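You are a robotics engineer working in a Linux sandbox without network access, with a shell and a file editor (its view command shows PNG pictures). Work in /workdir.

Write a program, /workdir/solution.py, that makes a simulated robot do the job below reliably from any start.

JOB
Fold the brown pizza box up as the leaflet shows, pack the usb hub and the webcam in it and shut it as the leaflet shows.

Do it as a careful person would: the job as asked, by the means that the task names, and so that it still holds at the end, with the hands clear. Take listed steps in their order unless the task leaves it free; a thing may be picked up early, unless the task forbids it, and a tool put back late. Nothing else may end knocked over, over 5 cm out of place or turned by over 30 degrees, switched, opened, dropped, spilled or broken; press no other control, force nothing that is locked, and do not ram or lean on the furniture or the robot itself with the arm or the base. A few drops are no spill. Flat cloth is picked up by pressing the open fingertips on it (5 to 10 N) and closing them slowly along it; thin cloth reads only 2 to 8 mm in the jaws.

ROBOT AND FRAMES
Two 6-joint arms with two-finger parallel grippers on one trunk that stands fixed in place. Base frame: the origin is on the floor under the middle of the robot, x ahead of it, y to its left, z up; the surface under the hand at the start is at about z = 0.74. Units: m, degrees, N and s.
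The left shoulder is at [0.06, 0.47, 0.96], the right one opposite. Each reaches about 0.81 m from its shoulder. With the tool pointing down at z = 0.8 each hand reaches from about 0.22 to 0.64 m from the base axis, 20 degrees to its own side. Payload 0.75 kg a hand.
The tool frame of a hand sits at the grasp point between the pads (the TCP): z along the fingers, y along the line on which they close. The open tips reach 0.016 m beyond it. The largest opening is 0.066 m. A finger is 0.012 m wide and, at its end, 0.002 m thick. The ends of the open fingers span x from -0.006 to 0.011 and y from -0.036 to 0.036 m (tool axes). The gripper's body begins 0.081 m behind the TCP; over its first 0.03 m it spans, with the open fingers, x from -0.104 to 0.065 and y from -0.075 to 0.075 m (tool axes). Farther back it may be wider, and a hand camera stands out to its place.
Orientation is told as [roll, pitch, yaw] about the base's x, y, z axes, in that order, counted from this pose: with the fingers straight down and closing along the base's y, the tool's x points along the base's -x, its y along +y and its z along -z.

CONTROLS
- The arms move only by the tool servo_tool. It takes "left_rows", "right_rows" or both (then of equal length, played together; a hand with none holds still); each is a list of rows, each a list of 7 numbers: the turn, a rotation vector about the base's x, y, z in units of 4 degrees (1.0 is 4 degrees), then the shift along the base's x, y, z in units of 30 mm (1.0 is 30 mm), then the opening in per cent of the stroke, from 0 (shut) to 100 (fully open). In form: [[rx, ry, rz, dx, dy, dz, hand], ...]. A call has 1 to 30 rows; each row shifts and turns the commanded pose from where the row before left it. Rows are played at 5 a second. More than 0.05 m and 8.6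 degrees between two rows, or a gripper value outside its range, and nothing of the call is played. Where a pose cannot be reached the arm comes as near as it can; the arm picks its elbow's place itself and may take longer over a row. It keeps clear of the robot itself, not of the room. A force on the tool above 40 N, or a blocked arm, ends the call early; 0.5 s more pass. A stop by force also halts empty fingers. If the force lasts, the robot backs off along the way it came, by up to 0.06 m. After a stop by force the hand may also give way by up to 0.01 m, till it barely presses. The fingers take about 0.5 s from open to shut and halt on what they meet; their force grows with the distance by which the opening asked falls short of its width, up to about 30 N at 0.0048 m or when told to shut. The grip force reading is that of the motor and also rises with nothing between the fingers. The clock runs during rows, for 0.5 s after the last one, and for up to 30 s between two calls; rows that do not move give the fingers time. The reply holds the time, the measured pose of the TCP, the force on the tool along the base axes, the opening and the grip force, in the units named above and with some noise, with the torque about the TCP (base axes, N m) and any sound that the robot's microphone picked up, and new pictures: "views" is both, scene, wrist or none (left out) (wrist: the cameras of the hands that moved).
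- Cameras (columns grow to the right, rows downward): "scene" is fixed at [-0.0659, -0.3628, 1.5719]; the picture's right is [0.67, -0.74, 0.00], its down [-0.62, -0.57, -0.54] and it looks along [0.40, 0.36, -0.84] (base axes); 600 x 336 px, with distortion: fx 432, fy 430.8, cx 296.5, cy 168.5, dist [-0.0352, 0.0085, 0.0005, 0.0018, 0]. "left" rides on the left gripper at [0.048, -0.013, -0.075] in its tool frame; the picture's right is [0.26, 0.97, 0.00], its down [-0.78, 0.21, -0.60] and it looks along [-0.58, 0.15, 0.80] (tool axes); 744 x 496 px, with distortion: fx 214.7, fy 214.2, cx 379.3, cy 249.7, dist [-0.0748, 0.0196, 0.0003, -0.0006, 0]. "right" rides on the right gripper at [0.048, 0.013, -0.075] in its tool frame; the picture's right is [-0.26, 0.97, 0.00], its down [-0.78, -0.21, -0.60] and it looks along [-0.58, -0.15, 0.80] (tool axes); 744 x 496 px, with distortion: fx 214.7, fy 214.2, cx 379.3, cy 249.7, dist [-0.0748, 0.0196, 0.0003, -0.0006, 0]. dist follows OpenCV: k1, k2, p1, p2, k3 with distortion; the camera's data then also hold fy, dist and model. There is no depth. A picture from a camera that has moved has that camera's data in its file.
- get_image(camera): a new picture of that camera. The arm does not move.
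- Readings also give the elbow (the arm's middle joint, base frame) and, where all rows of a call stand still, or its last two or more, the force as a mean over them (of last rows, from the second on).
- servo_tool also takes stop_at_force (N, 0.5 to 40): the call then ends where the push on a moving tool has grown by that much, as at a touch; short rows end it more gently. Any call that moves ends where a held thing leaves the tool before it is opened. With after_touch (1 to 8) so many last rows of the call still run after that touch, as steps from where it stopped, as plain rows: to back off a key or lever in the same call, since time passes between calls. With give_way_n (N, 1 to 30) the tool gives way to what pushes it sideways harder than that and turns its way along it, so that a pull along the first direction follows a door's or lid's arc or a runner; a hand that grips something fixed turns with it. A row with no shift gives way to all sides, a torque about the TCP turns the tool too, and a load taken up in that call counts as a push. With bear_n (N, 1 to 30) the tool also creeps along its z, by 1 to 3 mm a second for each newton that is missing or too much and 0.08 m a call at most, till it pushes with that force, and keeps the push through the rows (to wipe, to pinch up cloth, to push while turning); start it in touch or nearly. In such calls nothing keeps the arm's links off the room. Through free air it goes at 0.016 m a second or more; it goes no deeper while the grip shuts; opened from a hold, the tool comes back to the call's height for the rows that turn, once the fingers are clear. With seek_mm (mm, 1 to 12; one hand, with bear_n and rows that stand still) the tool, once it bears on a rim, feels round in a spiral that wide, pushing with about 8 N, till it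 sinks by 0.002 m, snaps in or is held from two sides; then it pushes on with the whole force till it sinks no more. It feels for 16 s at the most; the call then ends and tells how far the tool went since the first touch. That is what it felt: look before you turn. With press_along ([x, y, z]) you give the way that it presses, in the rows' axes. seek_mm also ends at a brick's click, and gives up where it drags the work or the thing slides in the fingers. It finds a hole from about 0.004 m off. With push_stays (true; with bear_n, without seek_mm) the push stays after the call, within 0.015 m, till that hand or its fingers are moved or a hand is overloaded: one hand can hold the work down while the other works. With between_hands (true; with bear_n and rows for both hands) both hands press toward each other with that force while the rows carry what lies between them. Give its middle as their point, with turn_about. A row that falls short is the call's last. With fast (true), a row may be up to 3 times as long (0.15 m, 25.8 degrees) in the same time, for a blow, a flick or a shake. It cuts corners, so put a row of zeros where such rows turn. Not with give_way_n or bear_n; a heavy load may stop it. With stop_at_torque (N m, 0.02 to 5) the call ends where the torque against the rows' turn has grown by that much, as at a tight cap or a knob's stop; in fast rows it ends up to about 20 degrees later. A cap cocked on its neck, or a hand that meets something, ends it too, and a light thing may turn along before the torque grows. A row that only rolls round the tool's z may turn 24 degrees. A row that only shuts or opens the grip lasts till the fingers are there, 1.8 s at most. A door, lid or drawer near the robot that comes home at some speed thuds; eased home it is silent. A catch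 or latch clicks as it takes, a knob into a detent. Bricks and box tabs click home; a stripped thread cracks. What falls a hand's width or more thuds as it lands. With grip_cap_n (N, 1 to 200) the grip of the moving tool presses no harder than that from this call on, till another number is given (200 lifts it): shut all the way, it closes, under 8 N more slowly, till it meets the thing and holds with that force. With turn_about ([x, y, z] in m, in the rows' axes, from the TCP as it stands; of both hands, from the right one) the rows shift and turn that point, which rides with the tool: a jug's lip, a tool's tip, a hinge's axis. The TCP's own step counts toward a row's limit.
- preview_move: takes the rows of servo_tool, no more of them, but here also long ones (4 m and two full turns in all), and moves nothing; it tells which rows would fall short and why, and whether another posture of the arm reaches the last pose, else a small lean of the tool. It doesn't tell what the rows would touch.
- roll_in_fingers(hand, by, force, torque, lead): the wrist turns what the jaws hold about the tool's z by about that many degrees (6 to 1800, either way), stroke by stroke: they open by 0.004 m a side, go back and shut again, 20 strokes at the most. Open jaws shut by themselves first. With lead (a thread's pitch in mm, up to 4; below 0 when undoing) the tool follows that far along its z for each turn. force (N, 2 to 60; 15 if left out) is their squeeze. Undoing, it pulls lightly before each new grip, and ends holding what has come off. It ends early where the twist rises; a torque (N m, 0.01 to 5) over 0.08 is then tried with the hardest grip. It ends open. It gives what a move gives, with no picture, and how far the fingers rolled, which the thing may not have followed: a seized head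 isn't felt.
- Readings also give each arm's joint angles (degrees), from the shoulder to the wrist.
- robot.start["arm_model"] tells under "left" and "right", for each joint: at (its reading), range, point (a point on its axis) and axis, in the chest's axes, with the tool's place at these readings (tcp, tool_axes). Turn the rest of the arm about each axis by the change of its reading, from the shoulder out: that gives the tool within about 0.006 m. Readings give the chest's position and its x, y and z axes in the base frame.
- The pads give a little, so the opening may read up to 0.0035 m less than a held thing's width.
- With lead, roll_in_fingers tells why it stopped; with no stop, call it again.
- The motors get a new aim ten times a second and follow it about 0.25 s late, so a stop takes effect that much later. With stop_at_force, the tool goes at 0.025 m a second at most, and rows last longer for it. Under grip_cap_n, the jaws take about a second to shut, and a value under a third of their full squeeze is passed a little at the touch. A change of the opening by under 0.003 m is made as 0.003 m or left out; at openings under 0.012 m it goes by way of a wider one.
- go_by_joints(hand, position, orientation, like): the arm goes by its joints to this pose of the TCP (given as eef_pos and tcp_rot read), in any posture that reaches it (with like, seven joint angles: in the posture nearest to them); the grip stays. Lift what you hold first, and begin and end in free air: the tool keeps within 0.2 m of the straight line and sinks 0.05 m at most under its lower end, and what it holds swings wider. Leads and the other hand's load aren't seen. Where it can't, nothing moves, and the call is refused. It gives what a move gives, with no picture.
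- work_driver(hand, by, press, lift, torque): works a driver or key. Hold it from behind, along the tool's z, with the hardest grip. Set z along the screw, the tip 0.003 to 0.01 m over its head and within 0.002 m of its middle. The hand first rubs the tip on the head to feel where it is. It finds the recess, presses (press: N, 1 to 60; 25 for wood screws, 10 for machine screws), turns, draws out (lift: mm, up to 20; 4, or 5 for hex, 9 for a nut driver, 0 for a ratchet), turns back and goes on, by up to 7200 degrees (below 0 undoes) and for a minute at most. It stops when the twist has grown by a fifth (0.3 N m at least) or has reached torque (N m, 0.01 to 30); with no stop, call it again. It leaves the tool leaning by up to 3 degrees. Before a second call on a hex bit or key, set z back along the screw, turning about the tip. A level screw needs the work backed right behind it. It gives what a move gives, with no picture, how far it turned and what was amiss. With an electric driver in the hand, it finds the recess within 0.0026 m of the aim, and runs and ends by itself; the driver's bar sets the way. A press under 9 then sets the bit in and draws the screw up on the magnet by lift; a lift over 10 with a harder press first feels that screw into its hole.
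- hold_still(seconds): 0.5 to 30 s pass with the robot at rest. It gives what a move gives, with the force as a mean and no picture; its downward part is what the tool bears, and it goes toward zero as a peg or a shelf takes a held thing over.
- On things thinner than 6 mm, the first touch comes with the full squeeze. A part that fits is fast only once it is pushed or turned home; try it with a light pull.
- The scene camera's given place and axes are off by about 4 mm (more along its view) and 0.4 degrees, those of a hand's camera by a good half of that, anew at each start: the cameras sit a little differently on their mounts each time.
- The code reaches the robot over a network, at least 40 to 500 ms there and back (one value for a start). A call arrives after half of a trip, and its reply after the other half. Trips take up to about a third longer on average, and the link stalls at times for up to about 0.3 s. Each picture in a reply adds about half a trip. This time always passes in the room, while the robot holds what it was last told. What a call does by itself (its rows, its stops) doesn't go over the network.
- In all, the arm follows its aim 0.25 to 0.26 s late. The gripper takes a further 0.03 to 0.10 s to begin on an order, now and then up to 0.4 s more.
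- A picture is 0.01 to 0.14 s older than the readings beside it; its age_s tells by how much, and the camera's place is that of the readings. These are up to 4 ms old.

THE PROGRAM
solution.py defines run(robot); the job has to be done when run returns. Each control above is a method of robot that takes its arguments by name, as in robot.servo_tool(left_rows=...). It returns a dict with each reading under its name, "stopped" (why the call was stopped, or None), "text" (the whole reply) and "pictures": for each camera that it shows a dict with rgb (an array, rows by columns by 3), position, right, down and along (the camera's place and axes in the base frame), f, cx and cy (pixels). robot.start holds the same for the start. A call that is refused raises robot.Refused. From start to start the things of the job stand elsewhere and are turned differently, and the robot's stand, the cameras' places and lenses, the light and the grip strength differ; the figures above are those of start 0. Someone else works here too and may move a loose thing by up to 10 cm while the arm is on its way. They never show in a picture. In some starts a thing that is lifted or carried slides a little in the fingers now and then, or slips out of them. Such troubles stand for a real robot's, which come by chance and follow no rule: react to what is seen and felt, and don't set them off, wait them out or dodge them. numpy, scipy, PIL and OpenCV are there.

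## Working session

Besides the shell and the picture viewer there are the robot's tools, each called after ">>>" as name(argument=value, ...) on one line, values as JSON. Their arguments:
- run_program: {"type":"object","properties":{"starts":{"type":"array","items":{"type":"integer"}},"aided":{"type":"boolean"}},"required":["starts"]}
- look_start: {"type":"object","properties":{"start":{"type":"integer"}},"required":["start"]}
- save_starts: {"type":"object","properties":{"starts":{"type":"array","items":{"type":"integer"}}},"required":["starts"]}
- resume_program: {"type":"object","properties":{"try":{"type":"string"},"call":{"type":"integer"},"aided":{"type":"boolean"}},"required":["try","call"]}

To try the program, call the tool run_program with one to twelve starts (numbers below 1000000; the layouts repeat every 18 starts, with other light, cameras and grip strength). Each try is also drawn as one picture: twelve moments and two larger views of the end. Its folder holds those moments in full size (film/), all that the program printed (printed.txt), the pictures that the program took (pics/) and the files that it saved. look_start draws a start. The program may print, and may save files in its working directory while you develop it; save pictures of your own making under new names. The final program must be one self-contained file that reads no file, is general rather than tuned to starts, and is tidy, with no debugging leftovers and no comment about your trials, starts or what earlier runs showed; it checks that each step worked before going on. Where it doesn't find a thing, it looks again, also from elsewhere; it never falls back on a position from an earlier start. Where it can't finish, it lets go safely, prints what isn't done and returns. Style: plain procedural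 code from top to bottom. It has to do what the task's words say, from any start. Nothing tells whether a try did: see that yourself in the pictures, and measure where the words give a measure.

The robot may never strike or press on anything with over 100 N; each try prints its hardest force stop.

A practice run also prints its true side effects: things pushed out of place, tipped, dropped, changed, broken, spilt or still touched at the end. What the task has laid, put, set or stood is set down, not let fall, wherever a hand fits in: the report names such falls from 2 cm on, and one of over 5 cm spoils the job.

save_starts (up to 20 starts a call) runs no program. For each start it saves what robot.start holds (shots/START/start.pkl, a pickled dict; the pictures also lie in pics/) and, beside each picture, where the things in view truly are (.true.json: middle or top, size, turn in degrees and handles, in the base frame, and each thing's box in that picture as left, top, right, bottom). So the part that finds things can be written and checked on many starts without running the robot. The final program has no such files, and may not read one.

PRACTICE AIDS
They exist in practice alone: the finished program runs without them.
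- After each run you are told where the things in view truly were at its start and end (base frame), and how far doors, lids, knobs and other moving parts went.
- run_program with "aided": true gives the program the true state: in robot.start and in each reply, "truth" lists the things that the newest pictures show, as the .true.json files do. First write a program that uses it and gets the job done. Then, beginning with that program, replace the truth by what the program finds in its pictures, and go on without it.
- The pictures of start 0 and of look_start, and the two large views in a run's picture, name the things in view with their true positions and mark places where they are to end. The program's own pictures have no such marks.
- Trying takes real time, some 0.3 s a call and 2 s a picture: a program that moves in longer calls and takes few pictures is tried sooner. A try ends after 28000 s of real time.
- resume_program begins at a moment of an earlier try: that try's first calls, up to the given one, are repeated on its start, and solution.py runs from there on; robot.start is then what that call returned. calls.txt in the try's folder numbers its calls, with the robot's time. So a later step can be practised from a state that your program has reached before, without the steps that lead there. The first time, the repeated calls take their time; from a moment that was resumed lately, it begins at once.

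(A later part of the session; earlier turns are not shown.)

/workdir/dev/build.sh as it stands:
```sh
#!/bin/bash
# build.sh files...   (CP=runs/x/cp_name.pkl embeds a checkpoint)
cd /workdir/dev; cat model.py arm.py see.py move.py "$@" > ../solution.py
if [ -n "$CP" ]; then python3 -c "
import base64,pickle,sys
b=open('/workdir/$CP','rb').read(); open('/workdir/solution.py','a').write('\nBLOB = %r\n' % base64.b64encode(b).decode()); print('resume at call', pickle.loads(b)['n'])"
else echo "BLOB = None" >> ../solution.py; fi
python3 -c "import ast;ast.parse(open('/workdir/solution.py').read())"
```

```bash
cd /workdir/dev2; cat job.py
```

```text
# ---------------------------------------------------------------- holding and placing the box

# Where the box lies (x, y, yaw) so that both hands reach what they need for each part of the job.
SPOTS = {'side+': (0.345, 0.095, -2), 'side-': (0.39, 0.095, 0), 'front': (0.37, 0.09, -2), 'lid': (0.355, 0.045, 0)}


def lies_at(spot, within, degrees):
    return np.linalg.norm(world.x[:2] - spot[:2]) < within and abs(world.x[2] - spot[2]) < degrees


def carried(hand, goal, share):
    """A hand's aim, carried along with the box for a share of its way to a goal."""
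    (tip, R), middle, change = aimed_tip(hand), np.r_[world.x[:2], 0], share * (goal - world.x[BOX])
    return dict(tip=middle + np.r_[change[:2], 0] + yawed(change[2]) @ (tip - middle), axes=yawed(change[2]) @ R)


def is_over(hand, x, y):
    return np.linalg.norm((tip_now(hand)[0] - at(x, y, 0))[:2]) < 0.02


def hold_down(hand, x, y, lean, force=13):
    """Presses the blank onto the table with both fingertips."""
    def spot():
        return pose(x, y, 4.5, (0, lean), (0, -np.sign(lean)))
    if rig.holds[hand] != (x, y, lean) or not is_over(hand, x, y):
        aim_at(hand, spot, 54, 0.07)
        go(hand, [dict(spot(), back=0.012, speed=0.1), spot(), dict(force=(0, 0, -12), rows=3)], 0.04, see=True)
        rig.press[hand], rig.holds[hand] = press_for(hand, force), (x, y, lean)
        look(hand)
    if np.linalg.norm(tip_now(hand)[0] - spot()['tip']) > 0.025:
        raise Trouble('the blank is not under the fingers')


def drag(hand, goal):
    """The path of a hand that presses on the blank and takes it to a goal; a pull toward the shoulder lifts the hand, so it presses harder."""
    tip = aimed_tip(hand)[0]
    way, inward = carried(hand, goal, 1)['tip'] - tip, (rig.arms[hand].points[1] - tip) * (1, 1, 0)
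    lead = 5.5 * way / max(np.linalg.norm(way), 0.01)
    force = lead - (rig.press[hand] + max(0, lead @ inward) / np.linalg.norm(inward)) * UP
    return [dict(carried(hand, goal, t), force=force) for t in np.linspace(0, 1, 5 + int(np.linalg.norm(way) / 0.01))] + [{}] * 2


def slide(hand, spot, brace=(0, 0, -6)):
    """Slides the blank to a spot with the hand that holds it down, and then braces it with this further force."""
    for _ in range(4):
        way = np.linalg.norm(world.x[:2] - spot[:2])
        if way < 0.007:
            break
        goal = np.array([*spot[:2], world.x[2] + np.clip(spot[2] - world.x[2], -100 * way, 100 * way).clip(-5, 5)])
        go(hand, drag(hand, goal), see=True)
        look(hand, moved=goal)
    if not lies_at(spot, 0.015, 180):
        raise Trouble('the blank does not slide to its place')
    lag = (tip_now(hand)[0] - aimed_tip(hand)[0]) * (1, 1, 0)
    go(hand, [dict(shift=lag, force=box_way(*brace) - rig.press[hand] * UP, rows=3)])
    if np.linalg.norm(rig.reply[hand + '_contact_force']) > 26:
        go(hand, [dict(force=rig.force[hand] + 4 * UP, rows=2)])


def turning_spot(spot):
    """Where the blank can be turned to a spot's yaw without its corners reaching far out."""
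    return np.array([spot[0] - 0.001 * max(abs(world.x[2]) - 5, 0), spot[1], world.x[2]])


def swing_blank(yaw, pivot):
    """The right hand swings the blank round the place where the left one holds it down, as long as it does not slip."""
    hold_down('right', 40, -165, -25)
    for _ in range(8):
        change = np.clip(yaw - world.x[2], -8, 8)
        goal = world.x[BOX] + (*(box_way(*pivot) - yawed(change) @ box_way(*pivot))[:2] / 1000, change)
        right = drag('right', goal)
        left = [dict(axes=carried('left', goal, t)['axes'], force=(5 - rig.press['left']) * UP) for t in np.linspace(0, 1, len(right))]
        go_both(left, right, see=True)
        look(*HANDS, moved=goal)
        if abs(world.x[2] - yaw) < 3 or not is_over('right', 40, -165):
            break
    withdraw('right')


def place_blank(spot):
    """Slides and turns the blank till it lies near a spot."""
    pivot = 45 * (at(0, 55, 0)[0] < 0.33 or world.x[2] > 8), 55
    for _ in range(6):
        if lies_at(spot, 0.06, 6):
            return
        hold_down('left', *pivot, 15, 11)
        slide('left', np.r_[turning_spot(spot)[:2], spot[2]], NO_FORCE)
        if abs(world.x[2] - spot[2]) > 5:
            swing_blank(spot[2], pivot)
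    raise Trouble('the blank does not turn to its place')


def leave_wall():
    go_free('right', [dict(force=NO_FORCE, rows=2), dict(grip=33, rows=2), dict(back=0.08)], 0.08, grip_cap_n=200, see=True)


def place_tray(spot):
    """Slides the tray to a spot by its rolled front wall."""
    def wall():
        return pose(0, -78, 20, (0, 0), (1, 0))
    if lies_at(spot, 0.015, 5):
        return
    aim_at('right', wall, 40, 0.065)
    go('right', [dict(wall(), back=0.04, speed=0.1), wall(), dict(grip=0), dict(rows=2)], grip_cap_n=20)
    for _ in range(3):
        if opening('right') > 4 and not lies_at(spot, 0.005, 3):
            go('right', [carried('right', spot, 1), dict(rows=2)], see=True)
            look('right', moved=spot)
    leave_wall()
    look('right')
    if not lies_at(spot, 0.015, 5):
        raise Trouble('the tray does not slide to its place')


def hold_tray(place, lean, force):
    """Holds the tray at a place by pressing on the top of its rolled wall."""
    def spot():
        return pose(0, -73.5, 55, (0, -lean), (0, 1))
    if rig.holds['right'] != (place, lean):
        if rig.holds['right']:
            withdraw('right')
        look('right')
        place_tray(SPOTS[place])
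        aim_at('right', spot, 60, 0.04)
        go('right', [dict(spot(), back=0.008, speed=0.1), spot(), dict(force=(0, 0, -force), rows=4)], 0.04, see=True)
        rig.holds['right'] = place, lean
        look('right')
    if np.linalg.norm(tip_now('right')[0] - spot()['tip']) > 0.02:
        raise Trouble('the tray is not under the fingers')


# ---------------------------------------------------------------- starting a fold, and the side walls

# A crease's place for the fingers, the way to its panel's edge, the panel's width, and the side for the hand's mount.
CREASES = {'side+': ((81.5, 50), (1, 0), 51, (0, 1)), 'side-': ((-81.5, 50), (-1, 0), 51, (0, 1)),
           'flap': ((0, 286.2), (0, 1), 42.3, (1, 0)), 'inner': ((-14, -139.3), (0, -1), 48.7, (1, 0))}
INBOARD = 8.5


def straddle(hinge, inboard=INBOARD, tilt=-3, gap=STROKE, **more):
    """The inner fingertip on the card so many mm short of a crease, and the hand leaning away from the outer one."""
    place, way, _, mount = CREASES[hinge]
    way = np.array(way)
    return pose(*(place - (inboard - 0.1 * max(tilt, 0)) * way), 3, -tilt * way, mount, -way, gap, **more)


def pry(hand, hinge):
    """Starts a fold: the inner fingertip pins the card by the crease, the outer one nips the panel's edge, and the hand rolls.

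    Tells whether the edge stayed in the jaws."""
    place, way, width, _ = CREASES[hinge]
    inboard, top, wide, stations = INBOARD, 27 if hinge == 'inner' else 24, min(STROKE, width + INBOARD + 7), []
    go_free(hand, [straddle(hinge, gap=wide, back=0.012)])
    for _ in range(3):
        stations += [straddle(hinge, inboard, gap=wide, back=0.008, speed=0.08), straddle(hinge, inboard, gap=wide, speed=0.04)]
        go(hand, stations + [dict(force=(0, 0, -12), rows=3)])
        landed = (at(*place, 3) - fingertip(hand, -box_way(*way))) @ box_way(*way) * 1000
        if abs(landed - INBOARD) < 3.5:
            break
        inboard, stations = inboard - 0.8 * (landed - INBOARD), [dict(force=NO_FORCE, rows=2), dict(back=0.008)]
    meet, press = width + landed, max(11, press_for(hand, 12))
    closing = [straddle(hinge, inboard, gap=gap, grip=gap - 1) for gap in np.arange(meet, wide - 2.5, 6)[::-1]]
    go(hand, [dict(force=-press * UP)] + closing, grip_cap_n=200)
    go(hand, [dict(grip=meet - 13), dict(rows=2)], grip_cap_n=8)
    go(hand, [straddle(hinge, inboard, tilt, opening(hand), grip=meet - 13) for tilt in np.linspace(0, top, 7)] + [dict(rows=2)], 0.12)
    held, gaps = rig.reply[hand + '_gripper_force'] > 2.5, np.linspace(opening(hand), STROKE, 4)
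    stations = [straddle(hinge, inboard, top, gap, grip=last, force=(0, 0, 4 - press)) for gap, last in zip([*gaps[1:], STROKE], gaps)]
    stations += [straddle(hinge, inboard, tilt) for tilt in np.linspace(top, 0, 5)[1:]]
    go(hand, stations + [dict(force=NO_FORCE, rows=2), dict(back=0.012), dict(back=0.04, speed=0.1)], 0.16, grip_cap_n=200, see=True)
    return held


def start_fold(hand, hinge, rest):
    """Pries at a flat panel till it has been bent far enough to stay off the table, at about this angle."""
    aim_at(hand, lambda: straddle(hinge), STROKE, 0.07)
    for _ in range(10):
        held = pry(hand, hinge)
        if held:
            doubt(slot(hinge), 2, max(fold(hinge), rest))
        look(hand)
        if held:
            return
    raise Trouble('the edge of the %s panel does not come off the table' % hinge)


def side_station(side, angle, below, push=(0, 0), **more):
    """The outer fingertip so many mm below a side wall's edge; push is along the wall and square to it."""
    place, way, width, mount = CREASES[side]
    (c, s), out = heading(angle), np.array([*way, 0])
    along, square = c * out + s * UP, c * UP - s * out
    tip = (*place, 1.5) + width * along - 1.5 * square - below * (along if angle > 90 else UP)
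    return pose(*tip, out[:2] * np.interp(angle, (20, 70), (8, 0)), mount, way, force=push[1] * square - push[0] * along, **more)


def lift_side(side):
    """The outer pad bears on the raised edge of a side wall and lifts it past the angle where it could slip."""
    (_, way, width, _), rest = CREASES[side], min(fold(side), 68)
    below = min(width * math.sin(math.radians(rest)) - 0.5, 12)
    start = side_station(side, rest, below, shift=0.006 * box_way(*way))
    arc = [side_station(side, a, below, (np.interp(a, (35, 70), (7, 2)), np.interp(a, (rest, rest + 12), (0, 2.5))))
           for a in np.arange(rest + 3, 72, 4)]
    bear = side_station(side, rest, below, (7 * (rest < 45), 0), rows=5)
    go('left', [dict(start, back=0.015, speed=0.08), start, dict(rows=1), bear, dict(rows=1)] + arc, 0.04, see=True)
    look('left', **{side: max(65, fold(side))})


def overbend_side(side, most, seconds):
    """Pushes a raised side wall on, down toward the floor, and holds it there a while."""
    place, way, _, _ = CREASES[side]
    arc = [side_station(side, a, np.interp(a, (110, 140), (12, 8)), (0, 2.5)) for a in range(75, most - 8, 6)]
    go('left', arc + [side_station(side, most - 6, 8, (0, 8), rows=3)], 0.05)
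    for _ in range(6):
        offset = fingertip('left', box_way(*way)) - at(*place, 1.5)
        lack = most - 2.3 - math.degrees(math.atan2(offset[2], offset @ box_way(*way))) % 360
        if lack < 1.5:
            break
        go('left', [dict(force=rig.force['left'] - np.clip(0.6 * lack, 1.5, 4) * UP, rows=2), dict(rows=2)])
    go('left', [dict(force=rig.force['left'] + 4 * UP, rows=2)])
    wait(seconds)
    go_free('left', [side_station(side, a, 12) for a in range(most - 5, 60, -10)] + [dict(back=0.05)], 0.06, see=True)
    look('left', **{side: 88})
    look('left', **{'fear' + side[-1]: -10, 'bear' + side[-1]: -10})


def stand_up(side):
    for attempt in range(7):
        if fold(side) > 82:
            return
        if fold(side) < 25:
            start_fold('left', side, 9)
        else:
            aim_at('left', lambda: straddle(side), STROKE, 0.07)
        lift_side(side)
        if fold(side) > 45:
            overbend_side(side, 149, 10 + 3 * attempt)
        else:
            go_free('left', [dict(force=NO_FORCE, rows=2), dict(back=0.05)], 0.06, see=True)
            look('left', **{side: 8})
    raise Trouble('a side wall does not stand')


def raise_sides():
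    for side, way in (('side+', 1), ('side-', -1)):
        if fold(side) < 82:
            place_blank(SPOTS[side])
            if rig.holds['left']:
                withdraw('left', 0.12)
            hold_down('right', -15 * way, -63, -41)
            slide('right', SPOTS[side], (3 * way, 0, -6))
            stand_up(side)
            withdraw('right', 0.06)


# ---------------------------------------------------------------- the ears

EAR_LEAN = {-1: -28, 1: 12}


def ear_signs(ear):
    return (1 if '+' in ear else -1), (1 if 'bear' in ear else -1)


def ear_station(ear, angle):
    """The outer fingertip low down on its arc round an ear's crease; toward the end the jaws shut and the hand leans inward."""
    (s, e), (c, n), (along, across) = ear_signs(ear), heading(87), heading(angle)
    up, inward, onward = np.array([s * c, 0, n]), np.array([-s * n, 0, c]), np.array([0, e, 0])
    behind = across * onward - along * inward
    tip = (s * 81.5, e * 78.1, 1.5) + 14 * up + 44 * (along * onward + across * inward) + (2 + 5 * across) * behind
    gap, lean = np.interp(angle, (0, 80, 102, 130), (STROKE, 28, 28, 0)), np.interp(angle, (110, 160), (0, 24))
    return pose(*tip, (-s * lean, EAR_LEAN[e]), (0, 1), (s, 0), gap)


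def tuck_ear(hand, ear):
    """Pushes an ear round its crease, and then sets its side wall upright again."""
    (s, e), side = ear_signs(ear), 'side' + ear[-1]

    def start():
        angle = min(fold(ear), 60)
        outward = max(0, 9 - 60 * heading(angle)[1] + 44 * heading(angle - 18)[1]) if angle < 0 else 0
        return dict(ear_station(ear, angle - 18), shift=box_way(s * outward / 1000, 0))
    for attempt in range(4):
        if fold(ear) > 76:
            return
        aim_at(hand, start, STROKE, 0.06)
        look(hand, **{ear: fold(ear)})
        arc = [ear_station(ear, angle) for angle in [*np.arange(min(fold(ear), 60) - 7, 162, 11), 162]]
        go(hand, [start()] + arc + [dict(rows=8 + 10 * attempt)])
        home = [ear_station(ear, angle) for angle in range(147, 55, -15)] + [dict(back=0.06)]
        nudge = [pose(s * x, e * 50, z, (0, EAR_LEAN[e]), (0, 1), (s, 0), 50) for x, z in ((100, 65), (100, 36), (79, 36), (94, 36), (94, 70))]
        go_free(hand, home + nudge, 0.08, see=True)
        look(hand, **{side: 87, ear: 83})
    raise Trouble('an ear does not stay folded')


def tuck_front_ears():
    hold_down('left', -15, 55, 42)
    slide('left', SPOTS['front'])
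    tuck_ear('right', 'fear+')
    tuck_ear('right', 'fear-')


def tuck_back_ears():
    hold_tray('front', 28, 18)
    tuck_ear('left', 'bear+')
    tuck_ear('left', 'bear-')


# ---------------------------------------------------------------- the front wall


def curl():
    return fold('top') + fold('inner')


def on_inner_wall(front, curled, radius):
    """A point (Y, Z) on the outer face of the inner wall, with the front wall and its roll folded by these angles."""
    wall, top, inner = (heading(180 - angle) for angle in (front, front + curled / 2, front + curled))
    return (-81.5, 1.5) + 51.1 * wall + 6.7 * top + radius * inner + 1.5 * heading(270 - front - curled)


def front_station(point, lean, gap, finger, **more):
    """The right hand with its near (-1) or far (+1) fingertip at a point (Y, Z) before the front wall."""
< truncated lines 325-343 >
...lean)))
    return front_station(point, lean, gap, 1, force=(0, 0, -4 * max(0, heading(curled)[1])))


def seat_tabs():
    """Pinches the rolled wall, eases the grip and draws the inner layer down till the tabs click into their slots."""
    go('right', [front_station((-78, 11), 0, 0, 1, force=NO_FORCE, rows=3), dict(rows=3)], 0.04)
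    for out, down in ((10, 10), (12, 14), (14, 17)):
        if opening('right') > 11:
            go('right', [dict(force=5 * UP, grip=0, rows=3), dict(rows=3)])
        go('right', [dict(force=box_way(0, -out), grip=8.3, rows=3), dict(rows=2)])
        go('right', [dict(force=box_way(0, -out, -down), rows=3), dict(rows=2)])
        if rig.clicked:
            return


def roll_front():
    """The far fingertip rolls the inner wall over and down while the near one backs the front wall."""
    front, curled = fold('front'), curl()
    if curled > 55:
        path = [front_station(on_inner_wall(f, 72, 42), 35, STROKE, 1) for f in np.linspace(min(front, 60) - 8, 89, 7)]
        path += [roll_station(c) for c in (80, 90, 100)]
    else:
        path = [front_station(on_inner_wall(front, curled, 40) - (22, 0), 35, 0, 1)]
        path += [front_station(on_inner_wall(front + t * (88 - front), curled + t * (40 - curled), 40), 35, 0, 1) for t in np.arange(6) / 6]
        path += [roll_station(c) for c in range(40, 101, 10)]
    approach('right', path[0], path[0]['grip'], back=0.04)
    go('right', path, 0.05)
    go('right', [roll_station(c) for c in range(110, 131, 10)], 0.05)
    go('right', [roll_station(c) for c in range(140, 161, 10)], 0.05)
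    seat_tabs()
    leave_wall()
    if rig.clicked:
        doubt([slot('front'), slot('top'), slot('inner')], 1, (90, 81, 98))
        look('right')
    else:
        go_free('right', [dict(shift=box_way(0, -0.05, 0.02))], see=True)
        look(*ERRORS, front=90, top=82, inner=98)


def front_is_locked():
    return fold('front') > 82 and curl() > 160


def fold_front():
    for _ in range(6):
        if front_is_locked():
            withdraw('left', 0.1)
            return
        tuck_front_ears()
        if fold('front') < 15:
            start_fold('right', 'inner', 7)
            raise_front()
        if fold('front') > 15:
            roll_front()
    raise Trouble('the front wall does not lock')


# ---------------------------------------------------------------- the lid


def lid_end(back, lid):
    """Where (Y, Z) the lid's far crease is."""
    return (81.5, 1.5) + 51.1 * heading(back) + 153.6 * heading(back + lid)


def look_at_lid(**expected):
    """Measures the back wall, the lid and the flap together, with every camera."""
    look(*ERRORS, **{'back': fold('back'), 'lid': fold('lid'), 'flap': fold('flap'), **expected})


def flap_edge(back, lid):
    tilt = back + lid + fold('flap')
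    return lid_end(back, lid) + 42.3 * heading(tilt) + 1.5 * heading(tilt - 90)


def ramp_station(back, lid, slack, away=0):
    """The left hand's far fingertip under the flap, so many mm in from its edge."""
    point = flap_edge(back, lid) - slack * heading(max(55, back + lid + fold('flap')))
    return pose(0, *(point + (away - 2, 0)), (0, 30), (1, 0), (0, 1), 46)


def lift_lid():
    """Lifts flap, lid and back wall on the ramp of a finger's pad; till the finger fits well under the flap, only part of the way.

    The fingertip draws outward as it lifts, for an inward rub would bend the lid's crease instead of the back wall's."""
    back, lid = max(fold('back'), 0), max(fold('lid'), 0)
    slack = min((flap_edge(back, lid)[1] - 2.5) / heading(55)[1], 25)
    most, last = (min(92, 96 - lid), slack - 7) if slack > 16 else (40, slack + 6)
    angles = np.r_[back + np.array([0, 1, 2, 4, 7, 10]), np.arange(most, back + 12, -5)[::-1]]
    path = [ramp_station(b, lid + min(b - back, 6 if slack > 16 else 9), np.interp(b, (back + 12, most), (slack, last))) for b in angles]
    start = ramp_station(back, lid, slack, 12)
    settle('left', start, box_way(0, 0.006, 0.002))
    go('left', [start] + path[:7], 0.05)
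    go('left', path[7:] + [dict(rows=10 if slack > 16 else 3)], 0.1)
    home = [station for station, b in zip(path, angles) if b > 0.3 * most][::-2]
    go_free('left', home + [dict(shift=box_way(0, 0.03, -0.005)), dict(back=0.04)], see=True)
    look_at_lid(back=0.55 * most - 15, lid=max(lid, 4))


def raise_lid():
    hold_tray('lid', 28, 18)
    for _ in range(7):
        if fold('back') > 18:
            withdraw('right', 0.04)
            return
        if flap_edge(fold('back'), fold('lid'))[1] < 12:
            start_fold('left', 'flap', 8)
        lift_lid()
    raise Trouble('the lid does not rise')


def corner_station(back, lid, down=0, forward=0):
    """The left hand astride the lid's crease: one fingertip on the lid and, from about 65 degrees on, the other behind the back wall."""
    inward = heading(back + lid + 90)
    front = lid_end(back, lid) - np.interp(back + lid, (94, 110), (20, 96)) * heading(max(back + lid, 60)) - 2.5 * inward
    span, lean = (83.5, 40) - front, np.interp(back + lid, (45, 110, 140), (55, 45, 38))
    lean = min(lean, math.degrees(math.atan2(-span[1], span[0]))) if lid > 45 else lean
    return pose(0, *front, (0, lean), (1, 0), (0, -1), min(STROKE, np.linalg.norm(span)), force=(0, *(down * inward - (forward, 0))))


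def tip_lid(most):
    """Pushes the lid from behind till the back wall stands and the lid's crease is bent by this angle."""
    def start():
        return corner_station(fold('back') - 8, fold('lid'))
    aim_at('left', start, STROKE, 0.05, ('right', 'scene'))
    back, lid = fold('back'), fold('lid')
    rise = [corner_station(b, lid + 10 * (b - back) / (90 - back), 1) for b in np.arange(back, 90, 6)]
    go('left', [start()] + rise + [corner_station(90, a, 1.5) for a in np.arange(most, lid + 8, -4)[::-1]] + [dict(rows=2)], 0.05)
    doubt([slot('back'), slot('lid')], (1, 4), (90, most))


def let_lid_back(lid):
    go_free('left', [corner_station(90 - 52 * t, lid + (24 - lid) * t) for t in np.linspace(0.1, 1, 10)] + [dict(back=0.05)], 0.12, see=True)
    look_at_lid(back=46, lid=32)


def stand_lid():
    """Bends the back wall and the lid till the lid stays about upright."""
    hold_tray('lid', 40, 14)
    for _ in range(3):
        if fold('back') + fold('lid') > 62:
            return
        tip_lid(58)
        wait(5)
        let_lid_back(58)
    raise Trouble('the lid does not stand')


def on_lid(point, **folds):
    """A place on the flat blank's lid, in mm, and the lid's axes, in the base frame."""
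    R, p = (frame[NAMES.index('lid')] for frame in frames_now(**folds))
    return p + R @ point / 1000, R


def pinch_station(hinge, angle, **more):
    """The jaws across a wing or the flap of the raised lid; as the flap folds, the lid leans back."""
    if hinge == 'flap':
        crease, R = on_lid((10, 286.2, 0), back=fold('back') - 0.1 * angle, lid=fold('lid') - 0.1 * angle)
        out, along, radius, tilt, mount = R[:, 1], -R[:, 0], 0.022, heading(65), -1
    else:
        side = 1 if '+' in hinge else -1
        crease, R = on_lid((77 * side, 252, 0))
        out, along, radius, tilt, mount = side * R[:, 0], R[:, 1], 0.034, heading(22), 1
    panel = heading(angle) @ (out, R[:, 2])
    return dict(tip=crease + radius * panel, axes=axes_of(-tilt @ (along, panel), mount * panel), **more)


def rise_over_lid():
    """Moves the left hand along the lid till it is beyond its end, and then toward its middle."""
    end, R = on_lid((0, 350, 0))
    across, along, _ = (end - aimed_tip('left')[0]) @ R
    go_free('left', [dict(shift=max(0, along) * R[:, 1]), dict(shift=0.7 * across * R[:, 0])], 0.12, see=True)


def pinch_over(hinge, most, seconds):
    """Pinches a wing or the flap and turns it about its crease."""
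    loosen([slot('back'), slot('lid')], 2)
    aim_at('left', lambda: pinch_station(hinge, fold(hinge)), 46, np.interp(fold('back') + fold('lid'), (76, 90), (0.06, 0.03)), ('right',))
    rest, end = fold(hinge), 0.62 * (most - 15)
    go_free('left', [pinch_station(hinge, rest, back=0.03)], 0.08)
    go('left', [pinch_station(hinge, rest), dict(grip=0, rows=1), dict(rows=1)])
    go('left', [pinch_station(hinge, a) for a in np.arange(most, rest + 3, -6)[::-1]] + [dict(rows=3)], 0.2)
    wait(seconds)
    home = [pinch_station(hinge, a) for a in np.linspace(most, end, 10)]
    go_free('left', home + [dict(grip=26, rows=2), dict(back=0.05, speed=0.08)], 0.2)
    if hinge == 'flap':
        go_free('left', [dict(shift=0.08 * UP)], 0.12, see=True)
    else:
        rise_over_lid()
    look_at_lid(**{'back': fold('back') - 12 * (hinge == 'flap'), 'flap': fold('flap') * (fold('flap') > 30), hinge: end})


def fold_wings_and_flap():
    stand_lid()
    for wing, x in (('wing+', 70), ('wing-', -70)):
        for attempt in range(3):
            if fold(wing) < 82:
                if wing == 'wing-':
                    approach('left', dict(pinch_station(wing, 60), tip=on_lid((x, 335, 60))[0]), 46, back=0)
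                pinch_over(wing, 158 + 2 * attempt, 15 + 7 * attempt)
        if fold(wing) < 78:
            raise Trouble('a wing does not stay folded')
    for _ in range(3):
        if fold('flap') > 45:
            return
        pinch_over('flap', 118, 0.5)
    raise Trouble('the flap does not stay folded')


def blade_station(lid, flap, push=0):
    """The right hand's shut fingertips on the outer face of the flap."""
    along, inward = heading(90 + lid + flap), heading(180 + lid + flap)
    return pose(0, *(lid_end(90, lid) + 23 * along - 2 * inward), (0, -48), (1, 0), grip=0, force=(0, *(push * inward)))


def tuck_flap():
    """The left hand lowers the lid while the right one bends the flap in behind the front wall."""
    withdraw('right', 0.06)
    approach('right', blade_station(fold('lid'), fold('flap')), 0, back=0.045, see=True)
    held = fold('lid')
    look('right', lid=held + 2, flap=fold('flap'))
    lid, flap = fold('lid'), fold('flap')
    go_free('right', [dict(blade_station(lid, flap), back=0.012)], 0.06)
    go('right', [blade_station(lid, flap)], 0.04)
    for first, last in (((lid, flap, 0, 1.5), (68, 105, 4.5, 2.5)), ((68, 105, 4.5, 2.5), (80, 100, 4.5, 4))):
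        rows = np.linspace(first, last, 12)
        go_both([corner_station(90, angle + held - lid, down, push) for angle, _, push, down in rows] + [{}] * 2,
                [blade_station(angle, bend, push) for angle, bend, push, _ in rows] + [{}] * 2)
    go_both([corner_station(90, 82, 4, push) for push in (3.5, 2.5, 1.5, 0.5)],
            [dict(force=NO_FORCE, rows=2), dict(shift=box_way(0, -0.01, 0.002), rows=2), dict(shift=box_way(0, -0.03, 0.02), rows=3)], see=True)
    look('right', lid=88, flap=90)


def is_shut():
    return fold('back') + fold('lid') > 174 and min(fold('flap'), fold('wing+'), fold('wing-')) > 75


def shut_lid():
    for _ in range(4):
        hold_tray('lid', 40, 14)
        approach('left', dict(corner_station(fold('back') - 8, fold('lid')), shift=0.12 * UP), STROKE, back=0.06)
        tip_lid(62)
        tuck_flap()
        if fold('flap') < 70:
            let_lid_back(70)
            continue
        go('left', [corner_station(90, a, 8) for a in range(83, 93, 2)] + [dict(rows=5)], 0.04)
        go_free('left', [dict(force=NO_FORCE, rows=2), dict(shift=(0, 0.004, 0.03), grip=STROKE), dict(shift=(0, 0.03, 0.08))], 0.04)
        park('right')
        wait(10)
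        look(*ERRORS, back=88, lid=92)
        if is_shut():
            return
    raise Trouble('the lid does not stay shut')


# ---------------------------------------------------------------- the job


def connect(robot):
    rig.robot, rig.reply = robot, robot.start
    world.x, world.cov = np.zeros(len(SPREAD)), np.diag(SPREAD ** 2)
    for hand in HANDS:
        rig.arms[hand] = read_chain(robot.start, hand)
        rig.grip[hand], rig.bias[hand], rig.holds[hand] = opening(hand), np.zeros(6), None
        resync(hand)
    for name in ERRORS:
        world.white[name] = table_colour(robot.start['pictures'][name])
    for view in views_of(*HANDS):
        seat_camera(view)


def survey():
    """Finds the blank, and lets each hand learn its own errors from it."""
    for attempt in range(3):
        world.x[:2] = 0.35, 0.1
        share, spot = find_box(views_of(*ERRORS), range(-180, 180, 3))
        if share > 0.5:
            break
        hover('left', (0.32, 0.42 - 0.12 * attempt, 1.0), (1, 0, 0))
        hover('right', LOOKOUTS[attempt], (1, 0, 0))
    else:
        raise Trouble('the blank is not to be seen')
    doubt(BOX, (0.02, 0.02, 4), spot)
    estimate(views_of('scene'))
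    hover('right', LOOKOUTS[0], (1, 0, 0))
    hover('left', (np.clip(world.x[0] + 0.02, 0.3, 0.45), max(world.x[1] + 0.1, 0.17), 0.95), (1, 0, 0), see=True)
    for hand in HANDS:
        estimate(views_of(hand), searched=True)
    look(*ERRORS)


def back_off():
    """Opens the hands where they are and lifts them clear."""
    for hand in HANDS:
        resync(hand)
        for stations in ([dict(grip=min(STROKE, opening(hand) + 14), rows=4)], [dict(back=0.04)],
                         [dict(shift=UP * np.clip(0.93 - tip_now(hand)[0][2], 0, 0.12))]):
            try:
                go_free(hand, stations, 0.06, grip_cap_n=200)
            except Trouble:
                continue


STEPS = [('find the blank', survey, ()), ('make room to fold', make_room, ()),
         ('raise the side walls', raise_sides, ('side+', 'side-')), ('tuck the front ears in', tuck_front_ears, ('fear+', 'fear-')),
         ('fold the front wall', fold_front, ('front', 'inner')), ('tuck the back ears in', tuck_back_ears, ('bear+', 'bear-')),
         ('raise the lid', raise_lid, ('back', 'lid')), ('pack the usb hub and the webcam', pack, ()),
         ('fold the wings and the flap', fold_wings_and_flap, ('back', 'lid', 'wing+', 'wing-', 'flap')),
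         ('shut the lid', shut_lid, ('back', 'lid', 'flap'))]


def persist(step, hinges):
    """Does a step; after trouble the hands back off, the box is measured anew, and the step is taken up again."""
    for tries_left in (2, 1, 0):
        try:
            return step()
        except Trouble:
            back_off()
            if not tries_left:
                raise
        if step is not survey:
            hover('right', LOOKOUTS[0], (1, 0, 0))
            hover('left', (0.38, 0.26, 1.03), (1, 0, 0), see=True)
            loosen([slot(hinge) for hinge in hinges], 30)
            look(*ERRORS, **{hinge: fold(hinge) for hinge in hinges})


def run(robot):
    connect(robot)
    for index, (_, step, hinges) in enumerate(STEPS):
        try:
            persist(step, hinges)
        except Trouble as reason:
            print('Stopped, because %s. Not done: %s.' % (reason, '; '.join(name for name, _, _ in STEPS[index:])))
            return
    park('left')
    print('The box is folded, packed and shut.')
```

```bash
cd /workdir/dev2; cat items.py; cat build.sh; cat ed.py
```

```text
# ---------------------------------------------------------------- the things to pack

# Length, width and height in m, and the X of each one's place in the box.
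ITEMS = {'usb hub': ((0.090, 0.034, 0.017), 27), 'webcam': ((0.074, 0.030, 0.019), -27)}
LOOKOUTS = [(0.36, -0.14, 0.98), (0.49, -0.17, 0.97), (0.30, -0.2, 0.97), (0.38, -0.28, 1.0), (0.33, -0.02, 0.97)]


def shade(view):
    """How light each pixel is, as a share of the brightest surfaces in its picture."""
    return view['light'] / np.percentile(view['light'], 92)


def likeness(view, name, strict):
    """How much each pixel has this item's colour (+1) or not (-1): teal for the hub, dark grey for the webcam."""
    red, green, blue = np.moveaxis(view['balanced'], -1, 0)
    teal = (np.minimum(green, blue) - red) / (view['light'] + 15)
    if name == 'usb hub':
        like = np.minimum((teal - 0.11 - 0.2 * strict) / 0.07, (blue / (green + 1) - 0.75) / 0.1)
    else:
        like = np.minimum((0.58 - 0.3 * strict - shade(view)) / 0.08, (0.18 - np.maximum(teal, view['tint'] / (view['light'] + 8))) / 0.07)
    return cv2.morphologyEx(np.clip(like, -1, 1).astype(np.float32), cv2.MORPH_CLOSE, np.ones((5, 5))) * view['open']


def footprint(name, spot, margin=0.0):
    """Points that cover an item at this x, y and yaw."""
    length, width, _ = ITEMS[name][0]
    grid = np.array(np.meshgrid(np.linspace(-1, 1, 11) * (length / 2 + margin), np.linspace(-1, 1, 5) * (width / 2 + margin)))
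    return grid.reshape(2, -1).T @ yawed(spot[2])[:2, :2].T + spot[:2]


def in_box_frame(points):
    return (points - world.x[:2]) @ yawed(world.x[2])[:2, :2] * 1000


def floor_under(spot):
    return TABLE + CARD * (np.abs(in_box_frame(np.array(spot[:2]))).max() < 80)


def outline_item(view, like, name, spot):
    """Refines an item's x, y and yaw till its outline holds the most of what looks like it."""
    cam, (length, width, height) = true_camera(view), ITEMS[name][0]
    corners = np.array(block(-length / 2, length / 2, -width / 2, width / 2, 0.001, height - 0.001))

    def misfit(change):
        uv = project(cam, corners @ yawed(spot[2] + change[2]).T + (*(spot[:2] + change[:2] / 1000), floor_under(spot)))
        mask = np.zeros(like.shape, np.uint8)
        cv2.fillConvexPoly(mask, cv2.convexHull(np.round(uv * 16).astype(np.int32)), 255, cv2.LINE_AA, 4)
        return -float(np.vdot(mask, like))
    best = minimize(misfit, np.zeros(3), method='Nelder-Mead', options=dict(initial_simplex=np.r_[np.zeros((1, 3)), 4 * np.eye(3)], maxfev=90))
    return spot + best.x * (0.001, 0.001, 1)


def has_ring(view, spot):
    """Whether a dark thing at this spot is lighter in its middle, as the webcam is round its lens."""
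    top = np.c_[footprint('webcam', spot, -0.005), np.full(55, floor_under(spot) + ITEMS['webcam'][0][2])]
    light = sample(view['light'], project(true_camera(view), top))
    middle = np.linalg.norm(top[:, :2] - spot[:2], axis=1) < 0.016
    return np.percentile(light[middle], 80) > 1.15 * np.median(light[~middle]) + 6


def patches(view, like, name):
    """The patches with an item's colour that have about its size: how badly each one fits, and its x, y and yaw."""
    step, (length, width, height) = 0.002, ITEMS[name][0]
    flat = (table_map(view, like, TABLE + 0.6 * height, step) > 0.2).astype(np.uint8)
    flat = cv2.morphologyEx(cv2.morphologyEx(flat, cv2.MORPH_CLOSE, np.ones((5, 5))), cv2.MORPH_OPEN, np.ones((3, 3)))
    for patch in cv2.findContours(flat, cv2.RETR_LIST, cv2.CHAIN_APPROX_NONE)[0]:
        corners = cv2.boxPoints(cv2.minAreaRect(patch))[:, ::-1] * step - (0, 0.5)
        short, long = sorted(np.diff(corners[:3], axis=0), key=np.linalg.norm)
        size = np.array([np.linalg.norm(long) / length, np.linalg.norm(short) / width])
        x, y = corners.mean(0)
        filled = cv2.contourArea(patch) * step ** 2 / max(size.prod() * length * width, 1e-9)
        if 0.8 < size[0] < 1.4 and 0.7 < size[1] < 1.8 and filled > 0.65 and 0.16 < x < 0.72 and abs(y) < 0.42:
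            yield np.abs(size - 1.05).sum() - 2 * filled, np.array([x, y, math.degrees(math.atan2(long[1], long[0]))])


def spot_item(view, name):
    """Where a picture shows an item on the table or in the box, as x, y and yaw, or None."""
    maps = [likeness(view, name, strict) for strict in (0, 0.5, 1)]
    found = [(misfit, spot, like) for like in maps for misfit, spot in patches(view, like, name)]
    for _, spot, like in sorted(found, key=lambda patch: patch[0]):
        spot = outline_item(view, like, name, spot)
        if name == 'usb hub' or has_ring(view, spot):
            return spot
    return None


def find_item(name):
    """Looks for an item with the right hand's camera from one place after another, and with the scene camera."""
    for lookout in LOOKOUTS:
        hover('right', lookout, (1, 0, 0), see=True)
        for camera in ('right', 'scene'):
            spot = spot_item(views_of(camera)[0], name)
            if spot is not None:
                world.items[name] = spot
                return
    raise Trouble('the %s is not to be seen' % name)


def clears_platform(tip, R):
    points = tip + (np.concatenate(hand_parts(STROKE)) - TIP) @ R.T
    return np.max(points[:, ::2] - PLATFORM, axis=1).min() > 0.012


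def grasp_at(spot, hold):
    """The station for an item at a spot; hold is the hand's lean along it and across it, and a turn by 0 or 180 degrees."""
    lean, slant, flip = hold
    R = yawed(spot[2] + flip) @ axes_of((*np.tan(np.radians([lean, slant])), -1), (1, 0, 0))
    return dict(tip=np.array([*spot[:2], floor_under(spot) + 0.004 + 0.016 * abs(math.tan(math.radians(slant)))]), axes=R)


def can_grasp(spot, hold):
    station = grasp_at(spot, hold)
    postures = [posture_for('right', station['tip'] + lift * UP, station['axes']) for lift in (0, 0.08)]
    return clears_platform(station['tip'], station['axes']) and all(q is not None and q[2] > 0.45 and abs(q[5]) < 2.9 for q in postures)


def choose_hold(spot, goal):
    """The most upright hold that works for taking an item and for setting it down, with the mount away from the shoulder if it can be."""
    outward = heading(spot[2]) @ (spot[:2] - rig.arms['right'].points[1, :2]) > 0
    for slant, lean, flip in itertools.product((0, 7, -7, 14, -14, 20, -20), (10, 22), (0, 180) if outward else (180, 0)):
        if can_grasp(spot, (lean, slant, flip)) and can_grasp(goal, (lean, slant, 0)):
            return lean, slant, flip
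    raise Trouble('an item lies out of reach')


def pick(name, goal):
    """Takes an item with the right hand, looking again on the way down. Gives the hold, or None if it missed."""
    width, steady = ITEMS[name][0][1] * 1000, 0
    for _ in range(8):
        spot = world.items[name]
        hold = choose_hold(spot, goal)
        station = grasp_at(spot, hold)
        above = UP * (0.035 if steady else 0.085)
        rise = UP * max(0, TABLE + above[2] - aimed_tip('right')[0][2])
        go_free('right', [dict(shift=rise), dict(station, shift=above, swing=True, grip=width + 24)], see=True)
        seen = spot_item(views_of('right')[0], name)
        if seen is None:
            go_free('right', [dict(shift=0.05 * UP)])
            find_item(name)
        else:
            world.items[name] = seen
        steady = (steady + 1) * (seen is not None and np.linalg.norm(seen[:2] - spot[:2]) < (0.006 if steady else 0.02))
        if steady == 2:
            station = grasp_at((*seen[:2], spot[2] + (seen[2] - spot[2] + 90) % 180 - 90), hold)
            go('right', [dict(station, shift=0.022 * UP), station, dict(rows=1)], 0.05)
            go('right', [dict(grip=0), dict(rows=3)], grip_cap_n=15)
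            return hold if 12 < opening('right') < width + 5 else None
    raise Trouble('the %s does not stay in its place' % name)


def let_go():
    go_free('right', [dict(grip=max(opening('right') + 12, 30), rows=3), dict(shift=0.03 * UP, speed=0.06), dict(shift=0.055 * UP)],
            grip_cap_n=200, see=True)


def bring(name, goal, there):
    """Carries an item to a spot and sets it down, till a look shows that it is there; goal is a function of the estimate."""
    for _ in range(5):
        if there(world.items[name]):
            return
        hold = pick(name, goal())
        if hold is not None:
            station = grasp_at(goal(), (*hold[:2], 0))
            height = 0.07 if floor_under(goal()) > TABLE else 0.035
            go_free('right', [dict(shift=0.015 * UP, speed=0.05), dict(shift=(height - 0.015) * UP), dict(station, shift=height * UP, swing=True)], see=True)
            if opening('right') > 12:
                look('right')
                go_free('right', [dict(grasp_at(goal(), (*hold[:2], 0)), shift=0.022 * UP)], 0.08)
            if opening('right') > 12:
                go('right', [grasp_at(goal(), (*hold[:2], 0)), dict(rows=1)], 0.04)
        let_go()
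        seen = spot_item(look('right')[0], name)
        if seen is None:
            find_item(name)
        else:
            world.items[name] = seen
    if not there(world.items[name]):
        raise Trouble('the %s could not be moved' % name)


def in_the_way(name, spot):
    """Whether an item lies where the blank will be slid, or where the right hand works before it."""
    points, via = footprint(name, spot, 0.012), turning_spot(SPOTS['side+'])
    for x, y, yaw in [*np.linspace(world.x[BOX], via, 5), *np.linspace(via, SPOTS['side+'], 4), SPOTS['side-'], SPOTS['front']]:
        local = (points - (x, y)) @ yawed(yaw)[:2, :2]
        if np.any(label_at(*local.T) >= 0):
            return True
    return bool(np.any((np.abs(local[:, 0] - 0.01) < 0.03) & (local[:, 1] > -0.23)))


def free_spot(name):
    """The roomiest spot near by on the bare table where an item is not in the way."""
    bare = 0
    for lookout in LOOKOUTS[:3]:
        hover('right', lookout, (1, 0, 0), see=True)
        view = views_of('right')[0]
        bare = np.maximum(bare, table_map(view, ((shade(view) > 0.6) & (np.ptp(view['balanced'], axis=2) < 0.15 * view['light'])) * view['open']))
    bare = cv2.medianBlur((bare > 0.5).astype(np.uint8), 3)

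    def cells(points):
        return np.round((points + (0, 0.5)) / 0.004).astype(np.int32)
    cv2.fillConvexPoly(bare, cv2.convexHull(cells(footprint(name, world.items[name], 0.016))[:, ::-1].copy()), 1)
    room = cv2.distanceTransform(bare, cv2.DIST_L2, 5) * 0.004
    spots = [np.array([x, y, 0]) for x in np.arange(0.28, 0.53, 0.01) for y in np.arange(-0.27, -0.11, 0.01)]
    choices = [(min(room[tuple(cells(footprint(name, s)).T)].min(), 0.035) + 0.05 * s[1], k) for k, s in enumerate(spots)
               if not in_the_way(name, s + (0, 0.008, 0))]
    if not choices or max(choices)[0] < 0:
        raise Trouble('there is no room for the %s' % name)
    return spots[max(choices)[1]]


def make_room():
    for name in ITEMS:
        find_item(name)
    for name in sorted(ITEMS, key=lambda name: world.items[name][1]):
        if in_the_way(name, world.items[name]):
            goal = free_spot(name)
            bring(name, lambda: goal, lambda spot: not in_the_way(name, spot))


def packed(name, spot):
    """Whether an item lies in the box, clear of the wings, the flap and the other item's place."""
    x, y = in_box_frame(footprint(name, spot)).T
    x = x * np.sign(ITEMS[name][1])
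    return x.min() > -2 and x.max() < 66 and y.min() > -63 and y.max() < 70


def pack():
    park('left')
    for name, (_, x) in ITEMS.items():
        find_item(name)
        bring(name, lambda: np.array([*at(x, -3, 0)[:2], world.x[2] + 90]), lambda spot: packed(name, spot))
#!/bin/bash
# build.sh ['python settings'] ; CP=runs/x/cp_N.pkl embeds a checkpoint ; FINAL=1 leaves dbg out
cd /workdir/dev2; cat model.py arm.py see.py move.py items.py job.py > ../solution.py
if [ -z "$FINAL" ]; then cat dbg.py >> ../solution.py; echo "$1" >> ../solution.py
if [ -n "$CP" ]; then python3 -c "
import base64,pickle,glob
b=open(glob.glob('/workdir/$CP')[0],'rb').read(); open('/workdir/solution.py','a').write('\nBLOB = %r\n' % base64.b64encode(b).decode()); print('resume at call', pickle.loads(b)['dbg']['n'])"
else echo "BLOB = None" >> ../solution.py; fi; fi
python3 -c "import ast;ast.parse(open('/workdir/solution.py').read())"
import re
def sub(f,a,b,n=1):
    s=open(f).read(); assert s.count(a)>=1,(f,a); assert n==0 or s.count(a)==n,(f,a,s.count(a)); open(f,'w').write(s.replace(a,b))
def body(f,name,new):
    s=open(f).read(); i=s.index('\ndef %s('%name)+1; m=re.search(r'\n\n\n(?=\S)',s[i:]); j=i+m.start() if m else len(s)-1
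    open(f,'w').write(s[:i]+new.strip('\n')+s[j:])
```

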